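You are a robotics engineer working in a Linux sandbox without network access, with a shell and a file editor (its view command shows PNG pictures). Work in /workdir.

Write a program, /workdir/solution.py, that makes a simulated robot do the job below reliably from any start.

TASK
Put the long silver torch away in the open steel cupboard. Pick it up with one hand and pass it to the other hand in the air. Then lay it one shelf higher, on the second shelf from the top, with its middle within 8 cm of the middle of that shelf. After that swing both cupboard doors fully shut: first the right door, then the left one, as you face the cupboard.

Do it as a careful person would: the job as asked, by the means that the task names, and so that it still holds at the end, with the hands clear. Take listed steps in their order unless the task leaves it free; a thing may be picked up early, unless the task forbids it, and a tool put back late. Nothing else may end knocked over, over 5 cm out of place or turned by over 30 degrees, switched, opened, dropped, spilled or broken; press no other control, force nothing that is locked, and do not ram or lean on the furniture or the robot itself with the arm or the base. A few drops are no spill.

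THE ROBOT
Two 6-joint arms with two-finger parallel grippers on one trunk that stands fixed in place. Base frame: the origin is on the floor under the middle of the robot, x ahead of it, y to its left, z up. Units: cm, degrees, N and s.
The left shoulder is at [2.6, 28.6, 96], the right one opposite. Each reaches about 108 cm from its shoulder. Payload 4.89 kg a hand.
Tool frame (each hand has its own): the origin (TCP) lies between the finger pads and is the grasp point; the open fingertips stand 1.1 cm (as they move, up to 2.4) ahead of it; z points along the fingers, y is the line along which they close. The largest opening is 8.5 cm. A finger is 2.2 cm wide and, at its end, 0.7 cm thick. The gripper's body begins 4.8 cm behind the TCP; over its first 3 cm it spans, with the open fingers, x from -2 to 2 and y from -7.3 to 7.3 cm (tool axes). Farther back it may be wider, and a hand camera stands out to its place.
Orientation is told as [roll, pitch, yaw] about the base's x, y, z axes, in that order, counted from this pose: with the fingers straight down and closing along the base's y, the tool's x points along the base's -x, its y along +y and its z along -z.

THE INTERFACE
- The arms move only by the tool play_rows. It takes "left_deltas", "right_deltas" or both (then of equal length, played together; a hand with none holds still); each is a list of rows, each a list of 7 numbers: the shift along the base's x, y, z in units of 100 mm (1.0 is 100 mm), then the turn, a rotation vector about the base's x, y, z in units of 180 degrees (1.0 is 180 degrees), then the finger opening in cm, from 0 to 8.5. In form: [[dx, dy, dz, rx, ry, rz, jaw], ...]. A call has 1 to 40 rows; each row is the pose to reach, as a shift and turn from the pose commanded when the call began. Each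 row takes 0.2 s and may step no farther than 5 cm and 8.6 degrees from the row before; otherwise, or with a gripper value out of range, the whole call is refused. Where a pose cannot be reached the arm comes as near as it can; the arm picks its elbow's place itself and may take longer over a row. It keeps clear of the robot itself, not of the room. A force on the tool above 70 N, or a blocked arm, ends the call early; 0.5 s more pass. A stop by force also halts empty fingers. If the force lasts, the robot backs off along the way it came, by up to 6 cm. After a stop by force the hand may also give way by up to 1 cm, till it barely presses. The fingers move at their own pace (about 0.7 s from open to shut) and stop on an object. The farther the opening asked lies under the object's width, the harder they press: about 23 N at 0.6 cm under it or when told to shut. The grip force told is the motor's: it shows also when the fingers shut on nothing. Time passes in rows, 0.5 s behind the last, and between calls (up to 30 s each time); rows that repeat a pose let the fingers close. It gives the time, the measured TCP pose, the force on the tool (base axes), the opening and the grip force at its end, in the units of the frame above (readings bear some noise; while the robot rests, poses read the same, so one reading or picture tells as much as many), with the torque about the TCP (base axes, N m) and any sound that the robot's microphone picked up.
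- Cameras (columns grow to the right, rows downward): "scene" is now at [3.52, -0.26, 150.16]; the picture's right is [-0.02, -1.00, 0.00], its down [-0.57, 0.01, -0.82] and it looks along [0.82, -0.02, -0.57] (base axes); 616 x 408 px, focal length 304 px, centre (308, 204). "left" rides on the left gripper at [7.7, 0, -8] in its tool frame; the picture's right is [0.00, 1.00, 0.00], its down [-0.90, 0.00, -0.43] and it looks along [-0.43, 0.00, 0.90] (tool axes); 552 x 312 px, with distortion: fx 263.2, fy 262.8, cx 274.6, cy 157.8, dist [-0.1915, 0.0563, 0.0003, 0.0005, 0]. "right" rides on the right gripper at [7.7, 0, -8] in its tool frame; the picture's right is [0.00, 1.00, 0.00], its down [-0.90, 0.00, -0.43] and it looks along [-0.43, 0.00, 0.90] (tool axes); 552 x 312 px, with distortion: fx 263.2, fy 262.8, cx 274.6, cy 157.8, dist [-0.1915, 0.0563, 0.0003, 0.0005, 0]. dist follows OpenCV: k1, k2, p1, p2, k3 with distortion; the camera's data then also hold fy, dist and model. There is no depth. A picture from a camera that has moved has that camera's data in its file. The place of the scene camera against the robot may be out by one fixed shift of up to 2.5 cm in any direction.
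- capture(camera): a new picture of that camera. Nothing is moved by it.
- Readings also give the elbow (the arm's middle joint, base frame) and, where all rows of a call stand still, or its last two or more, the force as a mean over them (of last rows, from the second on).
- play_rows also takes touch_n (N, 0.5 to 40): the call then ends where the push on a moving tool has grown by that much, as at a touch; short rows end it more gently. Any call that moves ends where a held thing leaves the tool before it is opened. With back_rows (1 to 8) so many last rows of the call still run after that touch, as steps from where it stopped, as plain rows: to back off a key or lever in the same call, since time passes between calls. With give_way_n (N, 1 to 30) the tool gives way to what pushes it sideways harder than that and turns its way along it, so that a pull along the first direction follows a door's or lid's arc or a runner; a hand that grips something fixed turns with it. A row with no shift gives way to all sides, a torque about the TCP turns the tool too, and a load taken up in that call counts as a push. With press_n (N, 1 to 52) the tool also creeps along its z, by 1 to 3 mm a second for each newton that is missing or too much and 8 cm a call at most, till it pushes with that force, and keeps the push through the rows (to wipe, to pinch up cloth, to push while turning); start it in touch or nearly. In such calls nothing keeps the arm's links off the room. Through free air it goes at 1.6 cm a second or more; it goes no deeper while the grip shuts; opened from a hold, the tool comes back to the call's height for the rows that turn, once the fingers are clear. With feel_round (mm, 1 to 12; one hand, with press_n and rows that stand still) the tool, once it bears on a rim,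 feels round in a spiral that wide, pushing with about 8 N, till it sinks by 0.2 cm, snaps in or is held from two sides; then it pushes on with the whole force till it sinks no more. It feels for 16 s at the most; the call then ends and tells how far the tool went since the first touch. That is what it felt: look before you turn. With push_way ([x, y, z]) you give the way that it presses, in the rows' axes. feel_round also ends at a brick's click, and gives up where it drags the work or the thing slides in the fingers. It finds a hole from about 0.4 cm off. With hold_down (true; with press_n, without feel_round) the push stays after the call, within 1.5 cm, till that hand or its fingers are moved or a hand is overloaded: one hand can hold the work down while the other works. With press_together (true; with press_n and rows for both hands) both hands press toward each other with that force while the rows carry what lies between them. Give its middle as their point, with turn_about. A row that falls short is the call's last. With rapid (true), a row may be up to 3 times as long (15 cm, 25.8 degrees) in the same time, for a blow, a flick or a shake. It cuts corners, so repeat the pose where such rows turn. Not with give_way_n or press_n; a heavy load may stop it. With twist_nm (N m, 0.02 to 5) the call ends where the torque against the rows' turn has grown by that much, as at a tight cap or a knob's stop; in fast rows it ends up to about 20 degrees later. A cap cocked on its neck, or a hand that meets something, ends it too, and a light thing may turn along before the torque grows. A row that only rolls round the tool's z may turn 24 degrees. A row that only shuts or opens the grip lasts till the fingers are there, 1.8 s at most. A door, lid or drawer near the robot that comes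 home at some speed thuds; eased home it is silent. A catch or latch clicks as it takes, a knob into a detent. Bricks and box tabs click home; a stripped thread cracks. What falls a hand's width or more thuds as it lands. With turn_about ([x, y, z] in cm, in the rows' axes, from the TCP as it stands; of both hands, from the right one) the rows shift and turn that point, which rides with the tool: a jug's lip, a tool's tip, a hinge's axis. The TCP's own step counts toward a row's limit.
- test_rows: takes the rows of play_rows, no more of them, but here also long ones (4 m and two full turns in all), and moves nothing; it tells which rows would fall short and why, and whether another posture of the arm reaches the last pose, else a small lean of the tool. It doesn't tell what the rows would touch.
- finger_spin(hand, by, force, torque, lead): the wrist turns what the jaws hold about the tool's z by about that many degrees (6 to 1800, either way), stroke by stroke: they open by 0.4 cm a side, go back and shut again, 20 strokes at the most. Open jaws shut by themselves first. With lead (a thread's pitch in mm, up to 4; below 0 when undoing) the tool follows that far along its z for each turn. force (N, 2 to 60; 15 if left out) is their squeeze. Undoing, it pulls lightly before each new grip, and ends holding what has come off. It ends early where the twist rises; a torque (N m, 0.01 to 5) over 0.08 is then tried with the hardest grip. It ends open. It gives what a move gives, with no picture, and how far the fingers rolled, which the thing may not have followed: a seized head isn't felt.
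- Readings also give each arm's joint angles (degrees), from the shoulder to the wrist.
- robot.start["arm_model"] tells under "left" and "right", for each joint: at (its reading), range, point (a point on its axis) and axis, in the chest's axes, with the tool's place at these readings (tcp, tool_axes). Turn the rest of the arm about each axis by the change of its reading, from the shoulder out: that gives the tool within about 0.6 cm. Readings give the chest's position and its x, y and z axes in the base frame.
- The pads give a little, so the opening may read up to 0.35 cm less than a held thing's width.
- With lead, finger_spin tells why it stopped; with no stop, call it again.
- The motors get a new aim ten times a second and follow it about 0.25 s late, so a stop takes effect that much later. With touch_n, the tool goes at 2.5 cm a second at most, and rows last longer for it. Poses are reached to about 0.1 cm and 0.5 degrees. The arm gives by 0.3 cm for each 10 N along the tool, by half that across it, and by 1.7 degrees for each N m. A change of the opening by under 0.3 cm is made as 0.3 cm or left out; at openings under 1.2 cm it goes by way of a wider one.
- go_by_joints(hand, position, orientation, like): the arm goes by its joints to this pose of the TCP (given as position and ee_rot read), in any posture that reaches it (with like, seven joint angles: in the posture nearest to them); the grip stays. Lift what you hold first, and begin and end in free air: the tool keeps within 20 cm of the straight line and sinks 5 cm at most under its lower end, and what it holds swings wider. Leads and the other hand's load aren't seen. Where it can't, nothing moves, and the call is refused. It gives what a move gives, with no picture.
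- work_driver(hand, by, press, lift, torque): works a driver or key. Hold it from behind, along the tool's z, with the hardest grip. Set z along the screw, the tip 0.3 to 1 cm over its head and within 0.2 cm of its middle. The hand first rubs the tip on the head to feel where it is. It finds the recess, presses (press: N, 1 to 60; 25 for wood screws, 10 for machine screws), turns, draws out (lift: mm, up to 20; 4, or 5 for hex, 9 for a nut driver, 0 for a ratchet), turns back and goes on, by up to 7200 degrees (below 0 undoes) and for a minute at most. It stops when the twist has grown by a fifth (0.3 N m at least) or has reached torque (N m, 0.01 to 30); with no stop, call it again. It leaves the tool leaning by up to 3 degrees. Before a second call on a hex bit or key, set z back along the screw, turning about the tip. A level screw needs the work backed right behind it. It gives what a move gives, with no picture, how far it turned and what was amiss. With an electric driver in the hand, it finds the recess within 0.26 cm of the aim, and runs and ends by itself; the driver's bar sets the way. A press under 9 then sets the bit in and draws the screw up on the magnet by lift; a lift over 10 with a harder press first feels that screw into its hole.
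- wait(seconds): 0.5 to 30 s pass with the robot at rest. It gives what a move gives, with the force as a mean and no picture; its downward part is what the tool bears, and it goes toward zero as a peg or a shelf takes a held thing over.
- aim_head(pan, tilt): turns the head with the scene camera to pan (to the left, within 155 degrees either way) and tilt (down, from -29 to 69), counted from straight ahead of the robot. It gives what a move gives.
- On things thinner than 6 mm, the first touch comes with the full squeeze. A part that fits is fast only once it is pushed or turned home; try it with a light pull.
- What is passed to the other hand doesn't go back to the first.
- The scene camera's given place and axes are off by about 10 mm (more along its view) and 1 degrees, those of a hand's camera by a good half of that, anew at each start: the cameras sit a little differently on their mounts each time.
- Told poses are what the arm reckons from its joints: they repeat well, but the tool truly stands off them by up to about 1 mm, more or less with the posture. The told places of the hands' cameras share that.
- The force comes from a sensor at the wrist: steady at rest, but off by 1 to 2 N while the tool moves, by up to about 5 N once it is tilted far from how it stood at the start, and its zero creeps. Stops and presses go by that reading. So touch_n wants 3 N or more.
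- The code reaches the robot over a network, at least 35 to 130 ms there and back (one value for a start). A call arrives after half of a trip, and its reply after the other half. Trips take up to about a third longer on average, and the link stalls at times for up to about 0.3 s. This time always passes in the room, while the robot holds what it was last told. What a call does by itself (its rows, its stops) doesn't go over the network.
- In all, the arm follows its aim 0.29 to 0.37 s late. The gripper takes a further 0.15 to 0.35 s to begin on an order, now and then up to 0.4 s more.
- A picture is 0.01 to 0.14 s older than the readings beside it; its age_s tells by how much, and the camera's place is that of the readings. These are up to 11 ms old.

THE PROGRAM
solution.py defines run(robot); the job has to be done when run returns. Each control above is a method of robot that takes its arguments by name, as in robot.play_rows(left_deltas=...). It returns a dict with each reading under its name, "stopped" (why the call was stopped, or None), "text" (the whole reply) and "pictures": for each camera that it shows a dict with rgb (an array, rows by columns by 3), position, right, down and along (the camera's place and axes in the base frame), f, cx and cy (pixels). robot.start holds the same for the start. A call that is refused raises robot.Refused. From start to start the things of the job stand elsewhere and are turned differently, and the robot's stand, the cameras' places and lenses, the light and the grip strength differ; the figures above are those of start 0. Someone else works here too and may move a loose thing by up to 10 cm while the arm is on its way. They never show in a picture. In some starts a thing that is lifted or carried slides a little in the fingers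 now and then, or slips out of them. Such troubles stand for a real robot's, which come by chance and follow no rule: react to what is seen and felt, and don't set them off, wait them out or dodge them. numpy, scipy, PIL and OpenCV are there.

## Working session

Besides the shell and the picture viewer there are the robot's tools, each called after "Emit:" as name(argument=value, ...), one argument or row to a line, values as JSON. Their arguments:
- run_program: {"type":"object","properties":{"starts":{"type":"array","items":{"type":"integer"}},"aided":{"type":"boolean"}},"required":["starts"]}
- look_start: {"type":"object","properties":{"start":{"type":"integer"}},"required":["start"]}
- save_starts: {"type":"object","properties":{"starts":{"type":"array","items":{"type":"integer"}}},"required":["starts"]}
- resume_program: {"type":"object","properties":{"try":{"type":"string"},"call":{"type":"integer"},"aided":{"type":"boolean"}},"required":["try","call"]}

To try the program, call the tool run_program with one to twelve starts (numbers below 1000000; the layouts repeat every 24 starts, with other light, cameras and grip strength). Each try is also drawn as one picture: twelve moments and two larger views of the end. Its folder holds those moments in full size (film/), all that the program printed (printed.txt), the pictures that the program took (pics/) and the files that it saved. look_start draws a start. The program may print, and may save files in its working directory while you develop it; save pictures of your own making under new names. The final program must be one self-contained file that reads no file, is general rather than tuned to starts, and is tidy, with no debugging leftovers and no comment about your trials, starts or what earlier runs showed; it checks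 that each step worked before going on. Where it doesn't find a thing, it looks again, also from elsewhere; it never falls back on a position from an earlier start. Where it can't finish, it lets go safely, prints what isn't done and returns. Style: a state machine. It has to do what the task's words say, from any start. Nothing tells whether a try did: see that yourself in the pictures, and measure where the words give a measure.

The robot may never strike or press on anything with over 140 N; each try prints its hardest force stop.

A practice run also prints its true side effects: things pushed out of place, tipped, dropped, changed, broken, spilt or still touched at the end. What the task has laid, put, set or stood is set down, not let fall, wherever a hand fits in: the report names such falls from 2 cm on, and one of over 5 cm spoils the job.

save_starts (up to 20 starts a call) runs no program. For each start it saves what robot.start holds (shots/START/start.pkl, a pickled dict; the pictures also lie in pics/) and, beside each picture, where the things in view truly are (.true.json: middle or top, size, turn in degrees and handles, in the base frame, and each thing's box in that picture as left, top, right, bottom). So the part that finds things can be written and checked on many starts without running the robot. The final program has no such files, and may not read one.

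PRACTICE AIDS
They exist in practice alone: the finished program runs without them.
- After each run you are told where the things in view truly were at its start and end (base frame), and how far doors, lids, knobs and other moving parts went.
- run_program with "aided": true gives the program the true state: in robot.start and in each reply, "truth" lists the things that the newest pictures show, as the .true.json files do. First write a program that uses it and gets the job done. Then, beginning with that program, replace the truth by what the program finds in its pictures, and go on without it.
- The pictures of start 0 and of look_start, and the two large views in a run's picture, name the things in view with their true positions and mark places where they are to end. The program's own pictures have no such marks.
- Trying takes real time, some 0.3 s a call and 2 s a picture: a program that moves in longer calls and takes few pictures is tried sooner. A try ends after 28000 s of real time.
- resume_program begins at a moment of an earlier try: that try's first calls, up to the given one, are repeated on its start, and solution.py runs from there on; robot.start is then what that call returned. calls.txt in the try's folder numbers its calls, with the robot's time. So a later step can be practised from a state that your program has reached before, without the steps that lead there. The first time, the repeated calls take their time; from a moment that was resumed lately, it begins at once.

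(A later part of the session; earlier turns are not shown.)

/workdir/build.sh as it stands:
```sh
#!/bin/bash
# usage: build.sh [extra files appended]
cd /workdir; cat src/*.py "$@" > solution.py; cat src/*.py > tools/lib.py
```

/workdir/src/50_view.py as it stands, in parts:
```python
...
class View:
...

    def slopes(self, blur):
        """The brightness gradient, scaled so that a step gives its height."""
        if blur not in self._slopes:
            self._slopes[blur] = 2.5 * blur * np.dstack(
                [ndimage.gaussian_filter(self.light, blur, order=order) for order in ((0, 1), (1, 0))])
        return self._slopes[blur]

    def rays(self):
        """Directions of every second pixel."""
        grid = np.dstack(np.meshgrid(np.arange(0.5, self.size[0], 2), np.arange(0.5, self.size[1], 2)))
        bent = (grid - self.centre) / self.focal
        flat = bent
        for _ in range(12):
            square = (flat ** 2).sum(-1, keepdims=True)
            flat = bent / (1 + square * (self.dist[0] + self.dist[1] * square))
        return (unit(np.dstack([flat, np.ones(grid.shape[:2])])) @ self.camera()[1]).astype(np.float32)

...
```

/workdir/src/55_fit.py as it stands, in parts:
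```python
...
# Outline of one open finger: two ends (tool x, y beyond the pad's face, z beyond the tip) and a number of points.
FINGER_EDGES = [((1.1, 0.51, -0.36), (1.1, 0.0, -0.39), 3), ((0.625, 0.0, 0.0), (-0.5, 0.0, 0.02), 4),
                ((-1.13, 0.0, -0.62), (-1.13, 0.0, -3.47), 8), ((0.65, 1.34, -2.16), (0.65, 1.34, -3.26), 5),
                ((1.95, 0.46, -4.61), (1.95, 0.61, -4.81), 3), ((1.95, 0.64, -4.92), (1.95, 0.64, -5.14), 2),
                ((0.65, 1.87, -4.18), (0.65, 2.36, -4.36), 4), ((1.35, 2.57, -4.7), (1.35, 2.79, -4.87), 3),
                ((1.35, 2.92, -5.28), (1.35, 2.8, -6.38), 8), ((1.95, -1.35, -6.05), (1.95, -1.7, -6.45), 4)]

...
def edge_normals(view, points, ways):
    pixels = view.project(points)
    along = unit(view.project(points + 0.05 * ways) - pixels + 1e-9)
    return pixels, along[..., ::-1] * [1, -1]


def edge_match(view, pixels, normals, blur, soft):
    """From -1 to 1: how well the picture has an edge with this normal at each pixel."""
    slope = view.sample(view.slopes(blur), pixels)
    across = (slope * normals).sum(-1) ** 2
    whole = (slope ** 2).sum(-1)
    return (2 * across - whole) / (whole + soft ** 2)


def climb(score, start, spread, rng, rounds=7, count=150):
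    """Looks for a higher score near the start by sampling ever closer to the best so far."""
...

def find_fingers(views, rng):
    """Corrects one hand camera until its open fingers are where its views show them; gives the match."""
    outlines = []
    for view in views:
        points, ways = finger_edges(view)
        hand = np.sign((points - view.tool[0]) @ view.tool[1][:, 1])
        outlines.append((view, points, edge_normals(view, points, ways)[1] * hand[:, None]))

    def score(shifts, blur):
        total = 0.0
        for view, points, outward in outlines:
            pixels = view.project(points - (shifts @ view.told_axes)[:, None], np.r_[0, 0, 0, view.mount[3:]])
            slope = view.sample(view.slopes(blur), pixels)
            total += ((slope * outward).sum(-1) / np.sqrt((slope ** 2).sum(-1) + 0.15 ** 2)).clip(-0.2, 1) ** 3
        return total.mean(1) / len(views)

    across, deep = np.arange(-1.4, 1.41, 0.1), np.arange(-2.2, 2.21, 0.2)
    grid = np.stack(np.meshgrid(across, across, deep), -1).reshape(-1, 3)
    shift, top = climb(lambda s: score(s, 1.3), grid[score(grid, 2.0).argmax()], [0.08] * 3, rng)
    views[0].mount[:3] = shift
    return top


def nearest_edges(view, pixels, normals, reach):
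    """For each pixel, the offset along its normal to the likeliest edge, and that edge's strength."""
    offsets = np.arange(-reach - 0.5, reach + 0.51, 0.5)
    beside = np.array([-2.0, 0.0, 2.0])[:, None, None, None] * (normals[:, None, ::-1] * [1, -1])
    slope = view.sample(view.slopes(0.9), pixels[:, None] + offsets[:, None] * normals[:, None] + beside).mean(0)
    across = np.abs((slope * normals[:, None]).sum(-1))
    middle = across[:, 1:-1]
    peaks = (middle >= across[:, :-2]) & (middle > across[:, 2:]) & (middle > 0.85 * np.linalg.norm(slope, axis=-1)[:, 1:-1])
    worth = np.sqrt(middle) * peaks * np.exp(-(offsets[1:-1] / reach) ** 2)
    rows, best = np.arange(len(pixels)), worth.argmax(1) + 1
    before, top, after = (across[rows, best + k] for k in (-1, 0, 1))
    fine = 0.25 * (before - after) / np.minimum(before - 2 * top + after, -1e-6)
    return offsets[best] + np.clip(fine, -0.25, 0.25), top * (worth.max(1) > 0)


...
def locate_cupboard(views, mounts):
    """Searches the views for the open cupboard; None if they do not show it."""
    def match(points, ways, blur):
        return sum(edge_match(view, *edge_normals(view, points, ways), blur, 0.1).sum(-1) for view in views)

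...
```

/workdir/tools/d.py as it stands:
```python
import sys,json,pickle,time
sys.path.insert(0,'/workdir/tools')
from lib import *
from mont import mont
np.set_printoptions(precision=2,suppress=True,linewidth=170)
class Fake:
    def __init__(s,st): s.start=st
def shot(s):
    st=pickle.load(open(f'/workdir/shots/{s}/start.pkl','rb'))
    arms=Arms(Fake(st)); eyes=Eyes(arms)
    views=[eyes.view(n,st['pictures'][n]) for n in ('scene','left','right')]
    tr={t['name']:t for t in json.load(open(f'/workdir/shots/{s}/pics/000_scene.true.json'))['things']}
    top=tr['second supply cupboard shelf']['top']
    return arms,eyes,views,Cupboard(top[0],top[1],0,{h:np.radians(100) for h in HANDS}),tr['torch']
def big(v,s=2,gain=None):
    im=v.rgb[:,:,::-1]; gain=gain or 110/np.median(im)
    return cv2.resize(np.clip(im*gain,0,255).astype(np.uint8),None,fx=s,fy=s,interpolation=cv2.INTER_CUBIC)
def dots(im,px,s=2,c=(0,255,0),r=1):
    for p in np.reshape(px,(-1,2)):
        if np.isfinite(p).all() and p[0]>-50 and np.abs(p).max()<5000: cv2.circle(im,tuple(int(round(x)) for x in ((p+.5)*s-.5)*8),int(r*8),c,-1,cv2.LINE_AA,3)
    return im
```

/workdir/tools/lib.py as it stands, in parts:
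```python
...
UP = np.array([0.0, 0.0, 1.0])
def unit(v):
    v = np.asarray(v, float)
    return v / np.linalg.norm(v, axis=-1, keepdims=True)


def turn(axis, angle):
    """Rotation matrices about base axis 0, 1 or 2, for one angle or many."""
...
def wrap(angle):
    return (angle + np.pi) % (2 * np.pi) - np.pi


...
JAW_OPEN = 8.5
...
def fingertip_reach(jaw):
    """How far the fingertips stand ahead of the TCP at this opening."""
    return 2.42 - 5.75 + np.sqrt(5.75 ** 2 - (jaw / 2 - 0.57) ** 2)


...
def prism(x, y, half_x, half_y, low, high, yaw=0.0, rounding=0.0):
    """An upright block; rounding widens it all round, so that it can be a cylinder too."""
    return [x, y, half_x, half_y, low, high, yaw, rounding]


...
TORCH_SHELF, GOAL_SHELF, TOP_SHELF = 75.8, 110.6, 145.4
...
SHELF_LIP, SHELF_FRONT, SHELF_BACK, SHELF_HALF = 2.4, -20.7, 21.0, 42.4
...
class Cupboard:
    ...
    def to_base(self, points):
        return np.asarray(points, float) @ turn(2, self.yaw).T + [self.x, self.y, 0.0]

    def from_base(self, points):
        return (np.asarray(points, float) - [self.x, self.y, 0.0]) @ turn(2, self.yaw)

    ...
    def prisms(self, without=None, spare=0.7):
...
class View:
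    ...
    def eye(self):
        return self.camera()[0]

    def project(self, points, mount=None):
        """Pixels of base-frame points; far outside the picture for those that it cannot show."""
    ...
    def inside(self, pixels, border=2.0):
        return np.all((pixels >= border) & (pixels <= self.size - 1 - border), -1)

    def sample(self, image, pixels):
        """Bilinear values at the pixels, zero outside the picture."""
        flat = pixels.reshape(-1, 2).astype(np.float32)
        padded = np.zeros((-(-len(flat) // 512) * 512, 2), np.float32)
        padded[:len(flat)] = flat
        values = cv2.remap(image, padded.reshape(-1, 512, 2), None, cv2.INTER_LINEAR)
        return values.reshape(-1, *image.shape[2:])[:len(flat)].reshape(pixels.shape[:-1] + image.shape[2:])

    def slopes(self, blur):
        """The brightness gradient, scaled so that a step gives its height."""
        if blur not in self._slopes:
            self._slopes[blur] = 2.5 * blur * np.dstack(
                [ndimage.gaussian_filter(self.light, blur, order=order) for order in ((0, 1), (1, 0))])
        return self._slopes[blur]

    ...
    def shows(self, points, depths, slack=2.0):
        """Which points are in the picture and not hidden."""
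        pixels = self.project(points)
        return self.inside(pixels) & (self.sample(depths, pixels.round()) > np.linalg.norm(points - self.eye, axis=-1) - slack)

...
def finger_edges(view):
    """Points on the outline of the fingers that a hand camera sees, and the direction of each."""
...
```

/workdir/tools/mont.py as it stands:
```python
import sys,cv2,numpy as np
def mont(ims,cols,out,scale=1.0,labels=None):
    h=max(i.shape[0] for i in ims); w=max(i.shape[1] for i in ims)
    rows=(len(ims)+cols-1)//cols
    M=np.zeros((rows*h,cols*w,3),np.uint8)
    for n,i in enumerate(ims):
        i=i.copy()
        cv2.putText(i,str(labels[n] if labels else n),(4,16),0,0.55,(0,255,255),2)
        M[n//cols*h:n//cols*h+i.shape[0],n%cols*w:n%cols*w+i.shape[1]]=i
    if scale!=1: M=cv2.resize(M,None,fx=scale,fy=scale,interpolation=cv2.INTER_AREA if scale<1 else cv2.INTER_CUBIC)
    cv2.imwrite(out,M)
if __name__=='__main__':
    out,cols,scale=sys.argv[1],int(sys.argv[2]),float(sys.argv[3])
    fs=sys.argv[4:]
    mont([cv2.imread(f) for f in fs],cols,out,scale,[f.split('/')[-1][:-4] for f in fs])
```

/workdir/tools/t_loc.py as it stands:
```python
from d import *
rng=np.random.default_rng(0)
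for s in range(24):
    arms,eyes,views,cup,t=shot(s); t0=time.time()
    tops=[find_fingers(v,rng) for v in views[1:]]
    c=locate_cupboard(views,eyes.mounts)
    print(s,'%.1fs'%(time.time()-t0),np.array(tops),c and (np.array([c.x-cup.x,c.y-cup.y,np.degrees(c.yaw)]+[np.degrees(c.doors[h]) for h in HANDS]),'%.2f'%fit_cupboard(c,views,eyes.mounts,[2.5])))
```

```bash
cd /workdir; python3 - <<'E'
p='/workdir/src/55_fit.py'; s=open(p).read()
s=s.replace("((1.1, 0.51, -0.36), (1.1, 0.0, -0.39), 3), ((0.625, 0.0, 0.0), (-0.5, 0.0, 0.02), 4)","((1.1, 0.0, -0.39), (1.1, 0.51, -0.36), 3), ((-0.5, 0.0, 0.02), (0.625, 0.0, 0.0), 4)")
s=s.replace("((-1.13, 0.0, -0.62), (-1.13, 0.0, -3.47), 8)","((-1.13, 0.0, -3.47), (-1.13, 0.0, -0.62), 8)").replace("((1.95, -1.35, -6.05), (1.95, -1.7, -6.45), 4)","((1.95, -1.7, -6.45), (1.95, -1.35, -6.05), 4)")
open(p,'w').write(s)
E
cat > src/60_things.py <<'E'

# ---------------------------------------------------------------- finding the things on the shelves

# The torch from its tail to its lens: place along the axis from the middle, and radius.
TORCH_HALF, BODY_RADIUS, HEAD_RADIUS = 8.35, 1.5, 2.2
TORCH_PROFILE = np.array([(-TORCH_HALF, 1.45), (-6.4, BODY_RADIUS), (2.2, BODY_RADIUS), (3.9, HEAD_RADIUS),
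                          (TORCH_HALF, HEAD_RADIUS)])
TORCH_LEAN, TORCH_REST = 0.057, 1.98  # how it lies: the slope of its axis and the height of its middle
BIN_HALF, BIN_HEIGHT = np.array([11.75, 7.5]), 12.5
ROUND_THINGS = {TORCH_SHELF: (2.9, 3.5, 7.8), GOAL_SHELF: (5.6, 5.6, 7.5)}  # coloured radius, radius, height


def torch_radius(place):
    return np.interp(place, *TORCH_PROFILE.T)


def lying(poses, level):
    """Middle and axis (toward the lens) of a torch that lies at x, y, yaw."""
    x, y, yaw = np.moveaxis(np.asarray(poses, float), -1, 0)
    return (np.stack([x, y, np.full_like(x, level + TORCH_REST)], -1),
            unit(np.stack([np.cos(yaw), np.sin(yaw), np.full_like(x, TORCH_LEAN)], -1)))


def torch_balls(middle, axis):
    places = np.array([-7.1, -5.6, -4.1, -2.6, -1.1, 0.4, 1.9, 3.3, 4.9, 6.5])
    return np.column_stack([middle + places[:, None] * axis, torch_radius(places) + 0.1])


def torch_outline(middle, axis, eye):
    """Points on the torch's outline as the eye sees it, and the direction of the outline at each."""
    places = np.array([-7.4, -5.6, -4.3, -3.0, -1.7, -0.4, 0.8, 1.8, 2.7, 3.4, 4.5, 5.6, 6.7, 7.8])
    flare = (torch_radius(places + 0.1) - torch_radius(places - 0.1)) / 0.2
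    middle, axis = middle[..., None, :], axis[..., None, :]
    sideways = np.cross(axis, middle - eye)
    far = np.linalg.norm(sideways, axis=-1, keepdims=True)
    sideways = sideways / far
    third = np.cross(axis, sideways)
    radii = torch_radius(places)[:, None]
    radii = radii / np.sqrt(np.maximum(1 - (radii / far) ** 2, 0.1))
    points = [middle + places[:, None] * axis + s * radii * sideways for s in (-1, 1)]
    ways = [axis + s * flare[:, None] * sideways for s in (-1, 1)]
    angles = np.radians([-45.0, -15.0, 15.0, 45.0])[:, None]
    for end, radius in ((-TORCH_HALF, 1.25), (TORCH_HALF, 2.1)):
        sight = middle + end * axis - eye
        rim = third * -np.sign((third * sight).sum(-1, keepdims=True) * (end * axis * sight).sum(-1, keepdims=True))
        points.append(middle + end * axis + radius * (np.cos(angles) * rim + np.sin(angles) * sideways))
        ways.append(np.cos(angles) * sideways - np.sin(angles) * rim)
    return np.concatenate(points, -2), np.concatenate(ways, -2)


def torch_match(view, usable, middle, axis, coarse):
    """How well each torch's outline is in the picture, where it is usable; coarse is the blur in cm."""
    far = np.linalg.norm(middle.reshape(-1, 3).mean(0) - view.eye)
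    blur = float(np.clip(np.round(2 * coarse * view.focal[0] / far) / 2, 1.0, 7.0))
    pixels, normals = edge_normals(view, *torch_outline(middle, axis, view.eye))
    return (edge_match(view, pixels, normals, blur, 0.05) * view.sample(usable, pixels)).mean(-1)


def shelf_grid(cupboard, level, step, front=0.0):
    xs, ys = np.arange(SHELF_FRONT + front, SHELF_BACK - 1, step), np.arange(1 - SHELF_HALF, SHELF_HALF - 1, step)
    return cupboard.to_base(np.stack(np.meshgrid(xs, ys, [level]), -1).reshape(-1, 3))


def shelf_pixels(view, cupboard, level, things=(), wide=False):
    """1 where the picture shows that shelf and none of the robot or the things; wide takes in its front too."""
    rays = cv2.resize(view.rays(), tuple(map(int, view.size)))
    far = (level - view.eye[2]) / np.minimum(rays[..., 2], -1e-3)
    spot = cupboard.from_base(view.eye + far[..., None] * rays)
    on = (spot[..., 0] > SHELF_FRONT + (-14.0 if wide else 0.7)) & (spot[..., 0] < SHELF_BACK + 6) & (np.abs(spot[..., 1]) < SHELF_HALF + 3)
    on &= (view.depths(cupboard.prisms(spare=0.0) + list(things)) > far - 5.0) & (view.eye[2] > level)
    return cv2.erode(on.astype(np.float32), np.ones((3, 3)), borderValue=0)


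def find_torch(views, cupboard, level, things, rng):
    """The torch's x, y and yaw on a shelf and its match; None where the views do not show it."""
    grid = shelf_grid(cupboard, level + TORCH_REST, 0.9, -1.0)
    masks, busy = [], np.zeros(len(grid))
    for view in views:
        coloured = cv2.dilate(np.maximum(*view.tints()), np.ones((5, 5)))
        small = [t[:2] + [t[2] * 0.95, t[3] * 0.95] + t[4:7] + [t[7] * 0.85] for t in things]
        masks.append(shelf_pixels(view, cupboard, level, small) * (1 - coloured))
        slope = np.linalg.norm(view.slopes(1.0), axis=-1)
        span_px = 1.5 * view.focal[0] / np.linalg.norm(grid.mean(0) - view.eye)
        busy += view.sample(cv2.GaussianBlur(slope ** 2 / (slope ** 2 + 0.1 ** 2) * masks[-1], (0, 0), span_px), view.project(grid))

    def score(poses, coarse):
        return sum(torch_match(view, mask, *lying(poses, level), coarse) for view, mask in zip(views, masks))

    spots = grid[np.argsort(-busy)[:700], :2]
    poses = np.array([(x, y, yaw) for yaw in np.radians(np.arange(0.0, 360.0, 9.0)) for x, y in spots])
    scores = np.concatenate([score(part, 0.45) for part in np.array_split(poses, 10)])
    found = []
    for _ in range(5):
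        pose = poses[scores.argmax()]
        scores[(np.hypot(*(poses - pose)[:, :2].T) < 2.5) & (np.abs(wrap(poses[:, 2] - pose[2])) < 0.5)] = -9.0
        for start in (pose, pose + [0.0, 0.0, np.pi]):
            near, _ = climb(lambda p: score(p, 0.3), start, [0.8, 0.8, 0.1], rng, 4, 100)
            found.append(climb(lambda p: score(p, 0.1), near, [0.2, 0.2, 0.03], rng, 5, 100))
    pose = max(found, key=lambda f: f[1])[0]
    return pose, [float(torch_match(view, mask, *lying(pose, level), 0.1)) for view, mask in zip(views, masks)]


def find_bin(views, depths, blues, cupboard, rng):
    """The blue bin on the torch's shelf as a block, or None."""
    half = BIN_HALF - 0.5
    rim = [(x, s * half[1], 0.4) for x in np.linspace(-half[0], half[0], 7) for s in (-1, 1)]
    rim += [(s * half[0], y, 0.4) for y in np.linspace(-half[1], half[1], 5) for s in (-1, 1)]
    rim += [(x, s * half[1], BIN_HEIGHT - 0.6) for x in np.linspace(-4.0, half[0], 5) for s in (-1, 1)]
    rim += [(-half[0], s * half[1], z) for z in (2.5, 5.0) for s in (-1, 1)]
    filled = [ndimage.binary_fill_holes(blue > 0.5).astype(np.float32) for blue in blues]

    def score(poses):
        points = np.array(rim) @ np.swapaxes(turn(2, poses[:, 2]), 1, 2)
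        points = points + np.column_stack([poses[:, :2], np.full(len(poses), TORCH_SHELF)])[:, None]
        return sum((view.shows(points, depth) * (2 * view.sample(mask, view.project(points)) - 1)).mean(1)
                   for view, depth, mask in zip(views, depths, filled))

    poses = np.array([(x, y, cupboard.yaw + yaw) for x, y, _ in shelf_grid(cupboard, 0.0, 1.5, 4.0) for yaw in (-0.3, 0.0, 0.3)])
    pose, top = climb(score, poses[score(poses).argmax()], [1.0, 1.0, 0.1], rng)
    return prism(*pose[:2], *BIN_HALF, TORCH_SHELF, TORCH_SHELF + BIN_HEIGHT, pose[2]) if top > 0.45 else None


def round_match(view, depth, tint, spots, level):
    """How well a coloured upright cylinder shows at each spot, and how much of it could be seen."""
    radius, outer, height = ROUND_THINGS[level]
    toward = unit((view.eye - spots) * [1, 1, 0])[:, None]
    beside = np.cross(UP, toward)
    angles, highs = (a.reshape(-1, 1) for a in np.meshgrid(np.radians([-60, -30, 0, 30, 60]), [1.0, 2.5, 4.0, 5.2]))
    inner = spots[:, None] + radius * (np.cos(angles) * toward + np.sin(angles) * beside) + highs * UP
    around = np.array([(0, 1, 2), (0, -1, 2), (0, 1, 4), (0, -1, 4), (1, 0, 0), (0.8, 0.6, 0), (0.8, -0.6, 0), (0, 0, height)])
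    rest = spots[:, None] + (outer + 0.3) * (around[:, :1] * toward + around[:, 1:2] * beside) + around[:, 2:] * UP
    seen = view.shows(inner, depth, 1.0)
    spill = (view.shows(rest, depth, 1.0) * view.sample(tint, view.project(rest))).mean(1)
    return (seen * (1.5 * view.sample(tint, view.project(inner)) - 0.5)).mean(1) - 0.7 * spill, seen.mean(1)


def find_things(views, cupboard, known, rng):
    """The bin, the spools and the tape as blocks; known ones stay where the views cannot tell."""
    depths = [view.depths(cupboard.prisms(spare=0.0)) for view in views]
    tints = [view.tints() for view in views]
    old_bin = [t for t in known if not t[7]]
    new_bin = find_bin(views, depths, [blue for blue, _ in tints], cupboard, rng)
    things = [new_bin] if new_bin else old_bin
    depths = [np.minimum(depth, view.depths(things, [])) for view, depth in zip(views, depths)]
    blanks = [(view.depths(things, []) > 900).astype(np.float32) for view in views]
    for level, (_, radius, height) in ROUND_THINGS.items():
        grid = shelf_grid(cupboard, level, 0.6, 1.0)
        for colour in (0, 1):
            def score(spots):
                return sum(round_match(view, depth, tint[colour] * blank, spots, level)[0]
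                           for view, depth, tint, blank in zip(views, depths, tints, blanks))

            scores = score(grid)
            while scores.max() > 0.5:
                x, y, _ = grid[scores.argmax()]
                things.append(prism(x, y, 0.0, 0.0, level, level + height, rounding=radius))
                scores[np.hypot(grid[:, 0] - x, grid[:, 1] - y) < 2 * radius] = -9.0
    for thing in known:
        spot = np.array([[thing[0], thing[1], thing[4]]])
        if thing[7] and not any(t[7] and t[4] == thing[4] and np.hypot(t[0] - thing[0], t[1] - thing[1]) < thing[7] for t in things):
            looks = [round_match(view, depth, np.maximum(*tint), spot, thing[4]) for view, depth, tint in zip(views, depths, tints)]
            if not any(seen[0] > 0.7 and match[0] < -0.2 for match, seen in looks):
                things.append(thing)
    return things
E
./build.sh; cd tools; cat >> d.py <<'E'
def draw_things(im,v,things,s):
    for x,y,hx,hy,lo,hi,yaw,r in things:
        a=np.linspace(0,6.283,28)
        if r: P=np.array([(x+r*np.cos(t),y+r*np.sin(t),z) for t in a for z in(lo,hi)])
        else:
            c=np.array([(-1,-1),(1,-1),(1,1),(-1,1),(-1,-1)])*[hx,hy]; e=np.vstack([np.linspace(c[i],c[i+1],10) for i in range(4)])@turn(2,yaw)[:2,:2].T+[x,y]
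            P=np.array([(*p,z) for p in e for z in(lo,hi)])
        dots(im,v.project(P),s,(0,255,255),0.8)
    return im
E
cat > t_things.py <<'E'
from d import *
rng=np.random.default_rng(0); ims=[]; out={}
for s in range(24):
    arms,eyes,views,cup,t=shot(s)
    tops=[find_fingers([v],rng) for v in views[1:]]
    c=locate_cupboard(views,eyes.mounts); t0=time.time()
    things=find_things(views,c,[],rng); t1=time.time()
    pose,m=find_torch(views,c,TORCH_SHELF,things,rng)
    print(s,'%.1f %.1fs'%(t1-t0,time.time()-t1),np.array(tops),np.array([c.x-cup.x,c.y-cup.y]),'torch',(pose[:2]-t['centre'][:2]),round(np.degrees(wrap(pose[2]-np.radians(t['yaw'])))),np.array(m),' '.join('(%.0f,%.0f%s)'%(x[0]-cup.x,x[1]-cup.y,'t' if x[4]>100 else '' if x[7] else 'b') for x in things))
    v=views[0]; im=draw_things(big(v,2),v,things,2); dots(im,v.project(torch_outline(*lying(pose,TORCH_SHELF),v.eye)[0]),2,(0,255,0),.8)
    u=(v.project(c.to_base([0,0,85]))*2).astype(int); ims.append(im[u[1]-190:u[1]+110,u[0]-230:u[0]+230]); out[s]=things
pickle.dump(out,open('/workdir/dev/things.pkl','wb'))
mont(ims[:12],4,'/tmp/a.png')
E
python3 t_things.py
```

```text
0 1.7 2.2s [0.36 0.41] [0.05 0.21] torch [-0.83 -0.49] -169 [0.75 0.69 0.71] (-0,26b) (-3,-19) (-3,-32)
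1 1.6 2.1s [0.6  0.56] [-0.06  0.16] torch [0.42 0.41] 2 [0.67 0.65 0.65] (-0,27b) (-10,-11) (-11,-24) (-13,22t) (-14,36t)
2 1.6 2.1s [0.38 0.38] [0.08 0.11] torch [ 0.28 -0.  ] 0 [0.55 0.52 0.5 ] (-0,27b) (-11,-14) (-11,-27) (-13,22t)
3 1.6 2.1s [0.62 0.4 ] [0.23 0.09] torch [-1.17  0.24] -1 [0.71 0.17 0.68] (3,27b) (9,-19) (8,-31)
4 1.6 2.1s [0.56 0.49] [0.19 0.02] torch [-2.25 13.13] -67 [0.55 0.39 0.  ] (2,28b) (-11,-26) (-10,-38) (-14,22t) (-13,37t)
5 1.6 2.1s [0.62 0.48] [0.01 0.15] torch [0.14 0.22] 0 [0.56 0.43 0.48] (-0,27b) (-18,-19) (-19,-31) (-14,22t)
6 1.3 1.8s [0.46 0.45] [ 0.1  -0.15] torch [ 0.01 -0.08] 1 [0.49 0.49 0.62] (-0,26b) (-11,-12) (-11,-24) (-14,22t)
7 1.4 1.7s [0.44 0.43] [ 0.07 -0.02] torch [2.09 0.15] 0 [0.5  0.49 0.47] (4,27b) (-11,-25) (-11,31) (-12,22) (-11,-37) (-14,22t)
8 1.6 1.7s [0.36 0.47] [ 0.1  -0.22] torch [-11.84  29.59] 157 [0.44 0.25 0.34] (-0,26b) (-11,-8) (-10,-21) (-9,21t)
9 1.2 1.7s [0.41 0.39] [ 0.09 -0.14] torch [-0.17 -0.1 ] -2 [0.51 0.51 0.64] (-1,26b) (-11,-9) (-11,-22) (-14,22t)
10 1.5 1.9s [0.38 0.36] [ 0.08 -0.1 ] torch [ 0.16 -0.2 ] 2 [0.38 0.46 0.38] (-1,26b) (-11,-9) (-11,-22) (-14,22t)
11 1.6 2.3s [0.41 0.51] [ 0.11 -0.23] torch [ 0.37 -0.05] 0 [0.6  0.6  0.49] (10,28b) (-11,-14) (-10,21) (-5,33) (-12,30) (-11,-27)
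12 1.7 2.2s [0.41 0.37] [0.02 0.08] torch [0.33 0.53] 179 [0.48 0.41 0.4 ] (0,26b) (-10,-15) (-11,-27) (-14,22t)
13 1.7 2.2s [0.41 0.41] [0.03 0.25] torch [0.35 0.45] 0 [0.65 0.61 0.68] (3,28b) (-5,-18) (-11,22) (-12,30) (-5,-31) (-14,36t)
14 1.2 1.6s [0.52 0.31] [0.1 0.5] torch [0.35 0.53] -1 [0.76 0.74 0.57] (6,29b) (5,-19) (-11,22) (-11,31) (4,-31) (-14,23t)
15 1.2 1.6s [0.41 0.3 ] [-0.02  0.09] torch [-0.07  0.02] 1 [0.62 0.5  0.69] (5,29b) (-15,-19) (-11,31) (-10,22) (5,21) (-15,-31) (-14,36t)
16 1.2 1.5s [0.43 0.22] [-0.26 -1.03] torch [-1.62 -0.87] -4 [0.67 0.16 0.51] (-1,26b) (-14,-20) (-14,-32) (-14,21t)
17 1.2 1.6s [0.42 0.39] [0.1  0.14] torch [ 2.3  30.81] -168 [0.41 0.33 0.33] (0,27b) (-18,-19) (-18,-32) (-14,22t)
18 1.2 1.5s [0.4  0.47] [ 0.04 -0.13] torch [-0.33 -0.13] 1 [0.6  0.63 0.6 ] (3,27b) (-10,-24) (-11,-36)
19 1.2 1.5s [0.3 0.4] [0.15 0.35] torch [-0.9   0.24] 1 [0.64 0.74 0.52] (0,27b) (-14,-19) (-14,-31)
20 1.3 1.6s [0.48 0.63] [ 0.34 -0.37] torch [-0.04 -0.61] 6 [0.61 0.53 0.  ] (0,27b) (-10,-8) (-10,-21) (-13,22t) (-14,36t)
21 1.2 1.6s [0.44 0.46] [0.08 0.12] torch [ 0.58 -0.16] 1 [0.59 0.56 0.45] (-1,27b) (3,-19) (3,-32) (-14,36t)
22 1.2 1.6s [0.39 0.62] [ 0.46 -0.39] torch [2.6  7.24] 110 [0.43 0.42 0.  ] (-0,26b) (-14,-20) (-14,-32) (-13,22t) (-13,36t)
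23 1.2 1.5s [0.21 0.41] [-0.22  0.86] torch [-0.09 -0.51] 2 [0.51 0.46 0.55] (-0,28b) (-0,-18) (0,-31)
```

View /tmp/a.png

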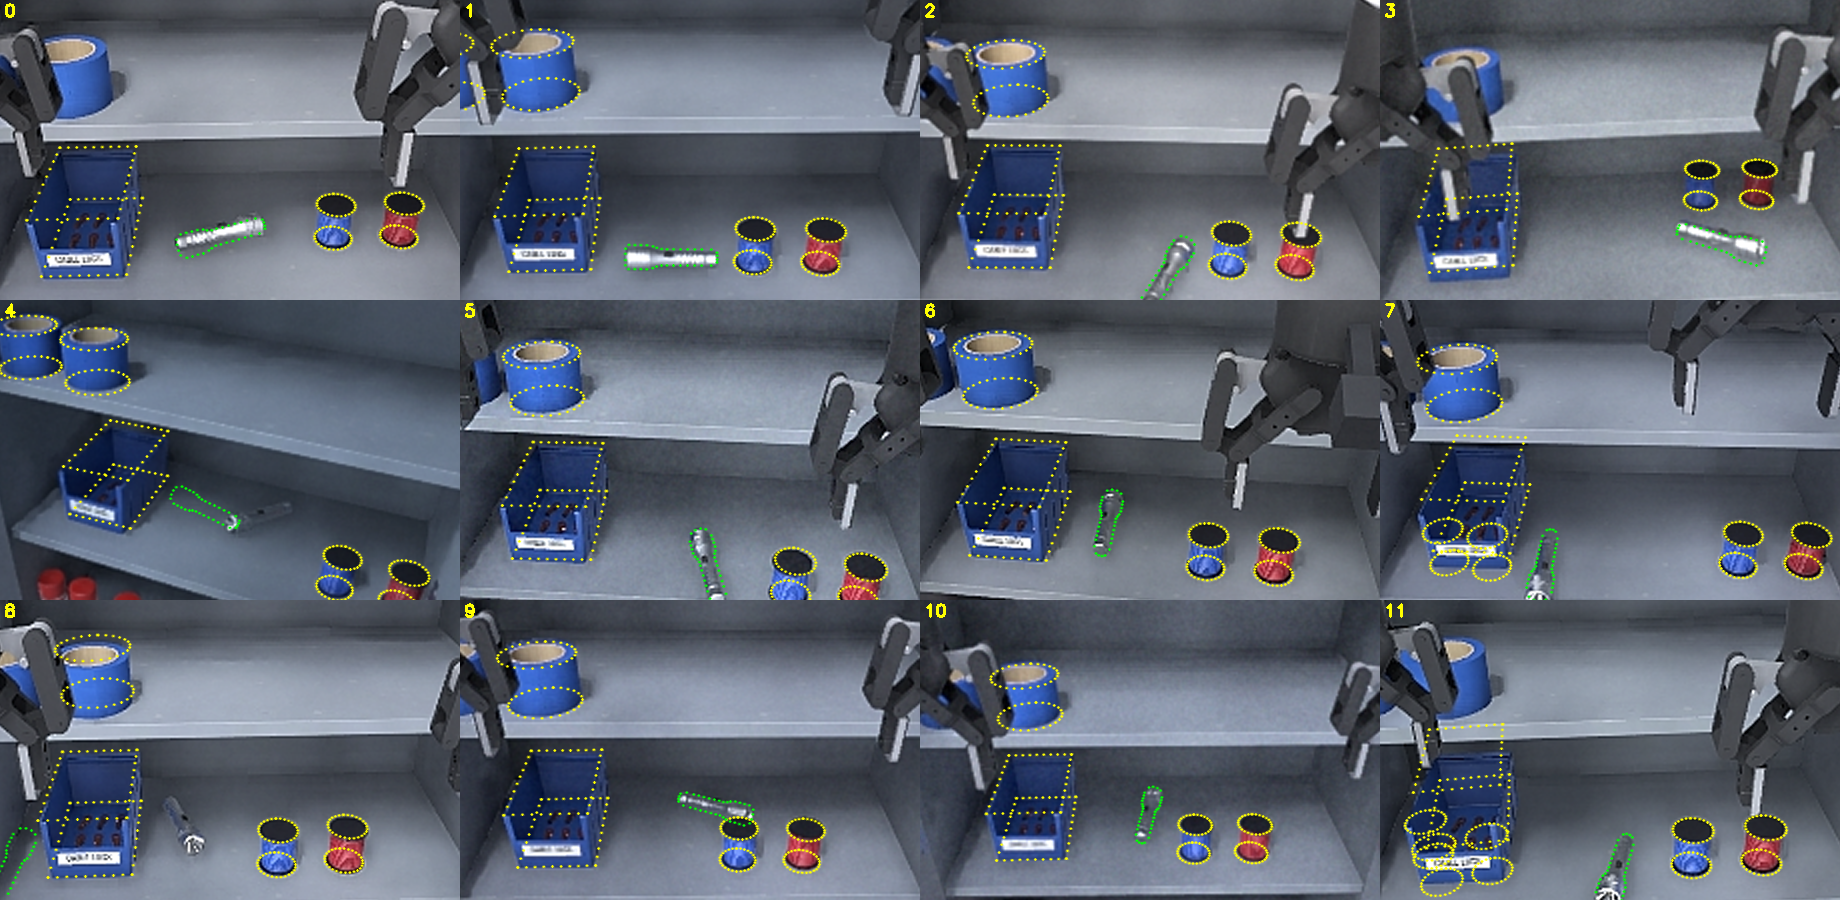

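```bash
cd /workdir; python3 - <<'E'
p='/workdir/src/50_view.py'; s=open(p).read()
a=s.index("    def slopes"); b=s.index("    def rays")
s=s[:a]+'''    def slopes(self, blur):
        """The brightness gradient less that of soft shading, scaled so that a step gives about its height."""
        if blur not in self._slopes:
            fine, broad = (np.dstack([ndimage.gaussian_filter(self.light, size, order=order) for order in ((0, 1), (1, 0))])
                           for size in (blur, 2.5 * blur))
            shading = (fine * broad).sum(-1, keepdims=True) / ((fine ** 2).sum(-1, keepdims=True) + 1e-12)
            self._slopes[blur] = 3.5 * blur * fine * np.clip(1 - shading, 0, 1)
        return self._slopes[blur]

'''+s[b:]
open(p,'w').write(s)
p='/workdir/src/60_things.py'; s=open(p).read()
s=s.replace("normals, blur, 0.05)","normals, blur, 0.08)")
s=s.replace('''    filled = [ndimage''','''    around = [(-half[0] - 1.6, y, 0.0) for y in np.linspace(-half[1], half[1], 8)]
    around += [(x, s * (half[1] + 1.6), 0.0) for x in np.linspace(-half[0], -4.0, 4) for s in (-1, 1)]
    signs = np.repeat([1.0, -1.0], [len(rim), len(around)])
    filled = [ndimage''').replace("np.array(rim) @","np.array(rim + around) @").replace("(view.shows(points, depth) * (2","(view.shows(points, depth) * signs * (2")
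open(p,'w').write(s)
E
./build.sh; cd tools; python3 t_things.py | cut -c1-150; python3 -c "
from d import *
ims=[]
for s,k in ((16,2),(23,1)):
    arms,eyes,views,cup,t=shot(s); v=views[k]
    print(s,round(find_fingers([v],np.random.default_rng(k)),2),v.mount[:3],end=' | ')
    ims.append(dots(big(v,2),v.project(finger_edges(v)[0]))[330:])
mont(ims,1,'/tmp/a.png')
"
```

```text
0 1.3 1.6s [0.32 0.38] [0.03 0.3 ] torch [-1.11 -0.05] -3 [0.65 0.5  0.62] (-0,27b) (-3,-19) (-3,-32)
1 1.2 1.6s [0.5  0.51] [-0.07  0.2 ] torch [0.41 0.36] 1 [0.61 0.58 0.55] (-0,27b) (-10,-11) (-11,-24) (-14,22t) (-14,36t)
2 1.2 1.6s [0.31 0.34] [0.06 0.24] torch [0.21 0.02] 0 [0.5  0.4  0.43] (-0,27b) (-11,-14) (-11,-27) (-14,22t)
3 1.2 1.5s [0.54 0.34] [0.22 0.12] torch [-1.06  0.23] -1 [0.61 0.17 0.48] (0,27b) (9,-19) (8,-31)
4 1.2 1.5s [0.47 0.46] [0.18 0.4 ] torch [-0.21  0.47] 3 [0.33 0.37 0.  ] (-0,27b) (-10,-26) (-11,-38) (-14,22t) (-13,36t)
5 1.2 1.5s [0.54 0.44] [-0.    0.18] torch [0.09 0.19] 0 [0.37 0.35 0.44] (-1,27b) (-18,-19) (-19,-31) (-14,22t)
6 1.2 1.5s [0.37 0.42] [ 0.08 -0.15] torch [-0.05 -0.1 ] 1 [0.46 0.36 0.54] (-0,26b) (-11,-12) (-11,-24) (-14,22t)
7 1.2 1.5s [0.38 0.33] [0.06 0.06] torch [-0.02  0.06] 1 [0.24 0.36 0.48] (-0,27b) (-11,-25) (-11,-37) (-14,22t)
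8 1.2 1.5s [0.3  0.43] [ 0.1  -0.22] torch [ 0.52 -0.27] -1 [0.27 0.37 0.33] (-0,26b) (-11,-8) (-10,-21) (-13,21t)
9 1.2 1.6s [0.36 0.33] [ 0.09 -0.06] torch [-1.67  0.22] -3 [0.45 0.4  0.31] (-1,26b) (-11,-9) (-11,-22) (-14,22t)
10 1.2 1.5s [0.32 0.31] [ 0.06 -0.05] torch [-0.01 -0.04] 0 [0.31 0.36 0.22] (-1,26b) (-11,-9) (-11,-22)
11 1.2 1.6s [0.37 0.41] [ 0.1  -0.17] torch [ 0.33 -0.03] 0 [0.43 0.41 0.29] (-1,26b) (-11,-14) (-11,-27)
12 1.1 1.4s [0.37 0.31] [0.01 0.06] torch [0.33 0.51] -176 [0.4  0.38 0.3 ] (-0,27b) (-10,-15) (-11,-27) (-14,22t)
13 1.2 1.5s [0.35 0.35] [0.02 0.25] torch [-1.28  0.53] 3 [0.55 0.43 0.47] (-1,27b) (-5,-18) (-5,-31) (-14,36t)
14 1.2 1.6s [0.46 0.29] [0.08 0.5 ] torch [0.32 0.58] 0 [0.75 0.68 0.48] (-1,27b) (5,-19) (4,-31) (-14,23t)
15 1.2 1.5s [0.33 0.27] [-0.04  0.13] torch [-0.1   0.05] 1 [0.62 0.46 0.61] (-0,27b) (-14,-19) (-15,-31) (-14,36t)
16 1.2 1.5s [0.38 0.16] [-0.45 -1.13] torch [-1.67 -0.99] -2 [0.65 0.14 0.49] (-1,26b) (-14,-20) (-14,-32) (-15,21t)
17 1.2 1.5s [0.37 0.36] [0.11 0.04] torch [0.32 0.05] -1 [0.38 0.25 0.05] (-0,26b) (-18,-19) (-18,-32) (-14,22t)
18 1.2 1.5s [0.35 0.39] [ 0.02 -0.03] torch [-0.35 -0.06] 1 [0.37 0.5  0.47] (-1,26b) (-11,-23) (-11,-35)
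19 1.2 1.5s [0.26 0.36] [0.14 0.46] torch [-1.08  0.32] -1 [0.63 0.61 0.46] (-0,27b) (-14,-19) (-14,-31)
20 1.2 1.5s [0.43 0.55] [ 0.34 -0.33] torch [ 0.16 -0.11] 0 [0.47 0.44 0.  ] (-0,27b) (-10,-8) (-10,-21) (-13,22t) (-14,36t)
21 1.2 1.5s [0.36 0.42] [0.04 0.11] torch [ 0.78 -0.17] -2 [0.57 0.49 0.3 ] (-0,27b) (3,-19) (2,-31) (-14,35t)
22 1.2 1.5s [0.34 0.56] [ 0.45 -0.36] torch [-0.19 -0.43] -1 [0.43 0.31 0.  ] (-0,26b) (-14,-19) (-14,-31) (-13,22t) (-13,36t)
23 1.2 1.5s [0.14 0.37] [-0.02  0.43] torch [ 0.06 -0.82] 1 [0.39 0.27 0.44] (-0,27b) (0,-19) (0,-31)
16 0.16 [-0.09 -0.96 -0.7 ] | 23 0.15 [ 0.61 -0.05  0.03] | 
```

View /tmp/a.png

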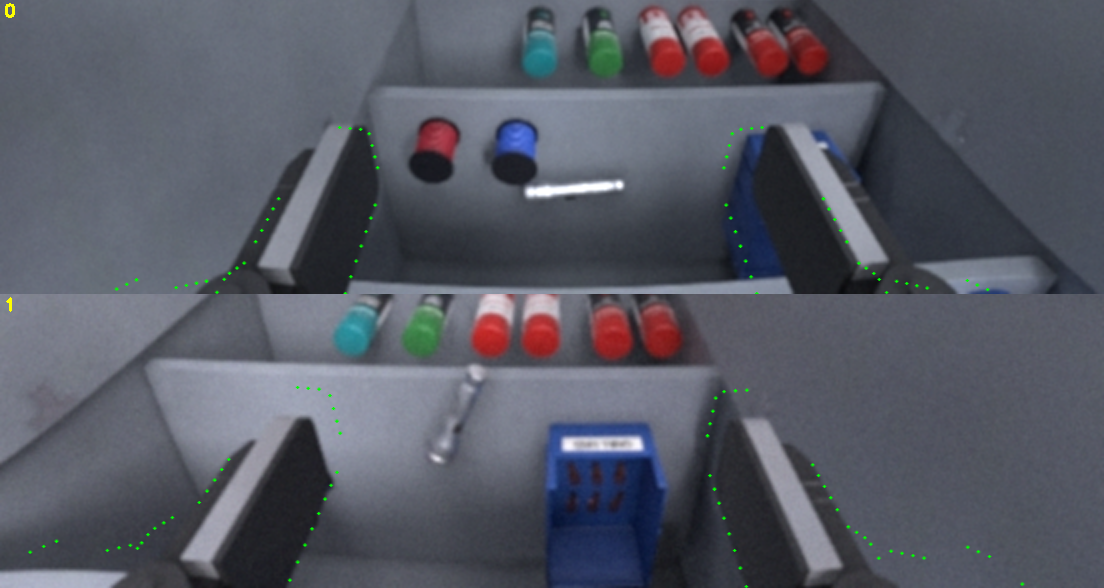

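```bash
cd /workdir/tools; python3 -c "
from d import *
from scipy.optimize import least_squares
ims=[]
for s,k,U in ((16,2,[(332,124),(789,124),(377,190),(756,186)]),(23,1,[(283,123),(766,124),(333,190),(720,187)])):
    arms,eyes,views,cup,t=shot(s); v=views[k]
    P,W=finger_edges(v); rng=np.random.default_rng(0)
    hand=np.sign((P-v.tool[0])@v.tool[1][:,1]); out=edge_normals(v,P,W)[1]*hand[:,None]
    def sc(M,b):
        r=[]
        for m in M:
            sl=v.sample(v.slopes(b),v.project(P,m)); r.append((((sl*out).sum(-1)/np.sqrt((sl**2).sum(-1)+.15**2)).clip(-.2,1)**3).mean())
        return np.array(r)
    res=sorted([climb(lambda M:sc(M,2.0),m0,[.2,.2,.3,.005,.005,.004],rng,6,100) for m0 in [np.array([x,y,z,0,0,0]) for x in(-.3,.3) for y in (-.6,0,.6) for z in (1,2)]],key=lambda r:-r[1])
    for m,t in res[:3]: print(s,m*[1,1,1,57,57,57],t,v.tool[2])
    v.mount[:]=res[0][0]
    ims.append(dots(big(v,2),v.project(finger_edges(v)[0]))[330:])
mont(ims,1,'/tmp/a.png')
"
```

```text
16 [-0.32 -0.45  0.3  -0.67  0.56 -0.25] 0.2590971885318467 8.52
16 [-0.56 -0.48  0.33 -0.47 -0.42  0.29] 0.2457328582387666 8.52
16 [ 0.04 -0.59  0.34  0.09  2.22 -0.65] 0.20966966533115883 8.52
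23 [ 0.84 -0.28  0.65 -0.63  0.46 -1.26] 0.20247491585612096 8.53
23 [ 0.55 -0.45  0.69  0.49 -0.82 -0.67] 0.1997154227290687 8.53
23 [ 0.54 -0.4   0.81 -0.56 -0.12  0.31] 0.19683274753828195 8.53
```

View /tmp/a.png

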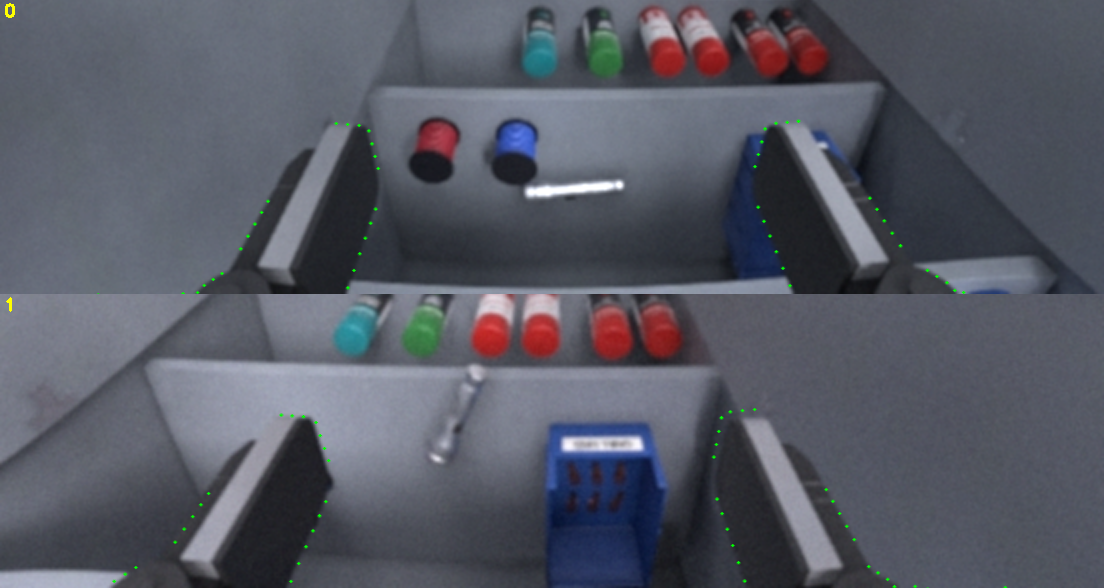

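```bash
cd /workdir; python3 - <<'E'
p='/workdir/src/55_fit.py'; s=open(p).read()
a=s.index("def find_fingers"); b=s.index("def nearest_edges")
s=s[:a]+'''def find_fingers(views, rng):
    """Corrects one hand camera until its open fingers are where its views show them; gives the match."""
    face = np.array([(x, s * JAW_OPEN / 2, fingertip_reach(JAW_OPEN) - back)
                     for s in (-1, 1) for x in (-0.9, -0.1, 0.7) for back in (0.6, 1.4, 2.2)])
    outlines = []
    for view in views:
        tcp, rot, _ = view.tool
        points, ways = finger_edges(view)
        outward = edge_normals(view, points, ways)[1] * np.sign((points - tcp) @ rot[:, 1])[:, None]
        dark = np.clip((np.median(view.light) - view.light) / 0.4, 0, 1)
        outlines.append((view, np.vstack([points, tcp + face @ rot.T]), outward, dark))

    def score(shifts, blur):
        total = 0.0
        for view, points, outward, dark in outlines:
            pixels = view.project(points - (shifts @ view.told_axes)[:, None], np.r_[0, 0, 0, view.mount[3:]])
            slope = view.sample(view.slopes(blur), pixels[:, :len(outward)])
            edge = ((slope * outward).sum(-1) / np.sqrt((slope ** 2).sum(-1) + 0.08 ** 2)).clip(0, 1) ** 3
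            total += edge.sum(1) / np.maximum(view.inside(pixels[:, :len(outward)]).sum(1), 50)
            total += 0.4 * view.sample(dark, pixels[:, len(outward):]).mean(1)
        return total / len(views)

    across, deep = np.arange(-1.4, 1.41, 0.1), np.arange(-2.2, 2.21, 0.2)
    grid = np.stack(np.meshgrid(across, across, deep), -1).reshape(-1, 3)
    scores, found = score(grid, 2.5), []
    for _ in range(6):
        start = grid[scores.argmax()]
        scores[np.abs(grid - start).max(1) < 0.35] = -9.0
        found.append(climb(lambda s: score(s, 1.5), start, [0.08, 0.08, 0.12], rng, 5, 100))
    views[0].mount[:3], top = max(found, key=lambda f: f[1])
    return top


'''+s[b:]
open(p,'w').write(s)
E
./build.sh; cd tools; sed -i 's/find_fingers(v,rng)/find_fingers([v],rng)/' t_loc.py; python3 t_loc.py | sed 's/array//' | awk '{printf "%s\n",$0}' | cut -c1-90
```

```text
0 4.2s [1.   1.04] (([ 0.03,  0.31,  0.03, 99.99, 99.68]), '0.97')
1 3.5s [1.09 1.02] (([ -0.07,   0.2 ,   0.04, 100.  ,  99.72]), '0.96')
2 3.5s [1. 1.] (([  0.06,   0.24,  -0.08,  99.77, 100.07]), '0.95')
3 3.9s [1.22 1.02] (([  0.22,   0.12,  -0.12, 100.31,  99.83]), '0.97')
4 3.9s [1.16 1.31] (([  0.18,   0.4 ,  -0.14,  99.39, 100.22]), '0.90')
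5 3.7s [1.19 1.08] (([ -0.  ,   0.18,  -0.09,  99.69, 100.37]), '0.93')
6 3.4s [1.1  1.03] (([  0.08,  -0.15,  -0.15,  99.59, 100.42]), '0.95')
7 3.4s [1.12 0.98] (([  0.06,   0.06,  -0.01, 100.19,  99.77]), '0.95')
8 3.7s [1.11 1.03] (([  0.1 ,  -0.22,  -0.23, 100.  ,  99.79]), '0.97')
9 3.6s [1.04 1.01] (([ 0.09, -0.06, -0.01, 99.95, 99.64]), '0.97')
10 3.6s [1.03 1.02] (([ 0.07, -0.07, -0.04, 99.28, 99.77]), '0.94')
11 4.3s [1.06 0.98] (([  0.09,  -0.16,  -0.2 ,  99.57, 100.37]), '0.95')
12 4.6s [1.04 0.95] (([  0.01,   0.06,   0.04, 100.25,  99.62]), '0.96')
13 4.3s [1.03 1.03] (([  0.02,   0.25,  -0.02,  99.81, 100.29]), '0.96')
14 5.4s [1.16 1.01] (([  0.08,   0.5 ,   0.16,  99.61, 100.1 ]), '0.97')
15 5.5s [1.05 1.01] (([ -0.04,   0.13,   0.05, 100.18, 100.22]), '0.96')
16 5.5s [1.08 0.93] (([ 0.03, -0.27, -0.15, 99.96, 99.67]), '0.97')
17 4.4s [1.07 1.02] (([  0.11,   0.04,   0.03, 100.5 ,  99.41]), '0.95')
18 4.3s [1.06 1.07] (([  0.02,  -0.03,  -0.1 ,  99.22, 100.04]), '0.95')
19 3.7s [1.03 1.02] (([  0.14,   0.46,  -0.07,  99.72, 100.3 ]), '0.95')
20 3.7s [1.12 1.26] (([  0.34,  -0.33,  -0.27,  99.28, 100.29]), '0.94')
21 3.8s [1.04 1.06] (([  0.04,   0.11,   0.05, 100.13,  99.98]), '0.95')
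22 3.9s [0.98 1.27] (([  0.46,  -0.01,  -0.23,  99.54, 100.23]), '0.93')
23 3.8s [0.84 1.04] (([  0.  ,   0.17,   0.03, 100.35, 100.19]), '0.95')
```

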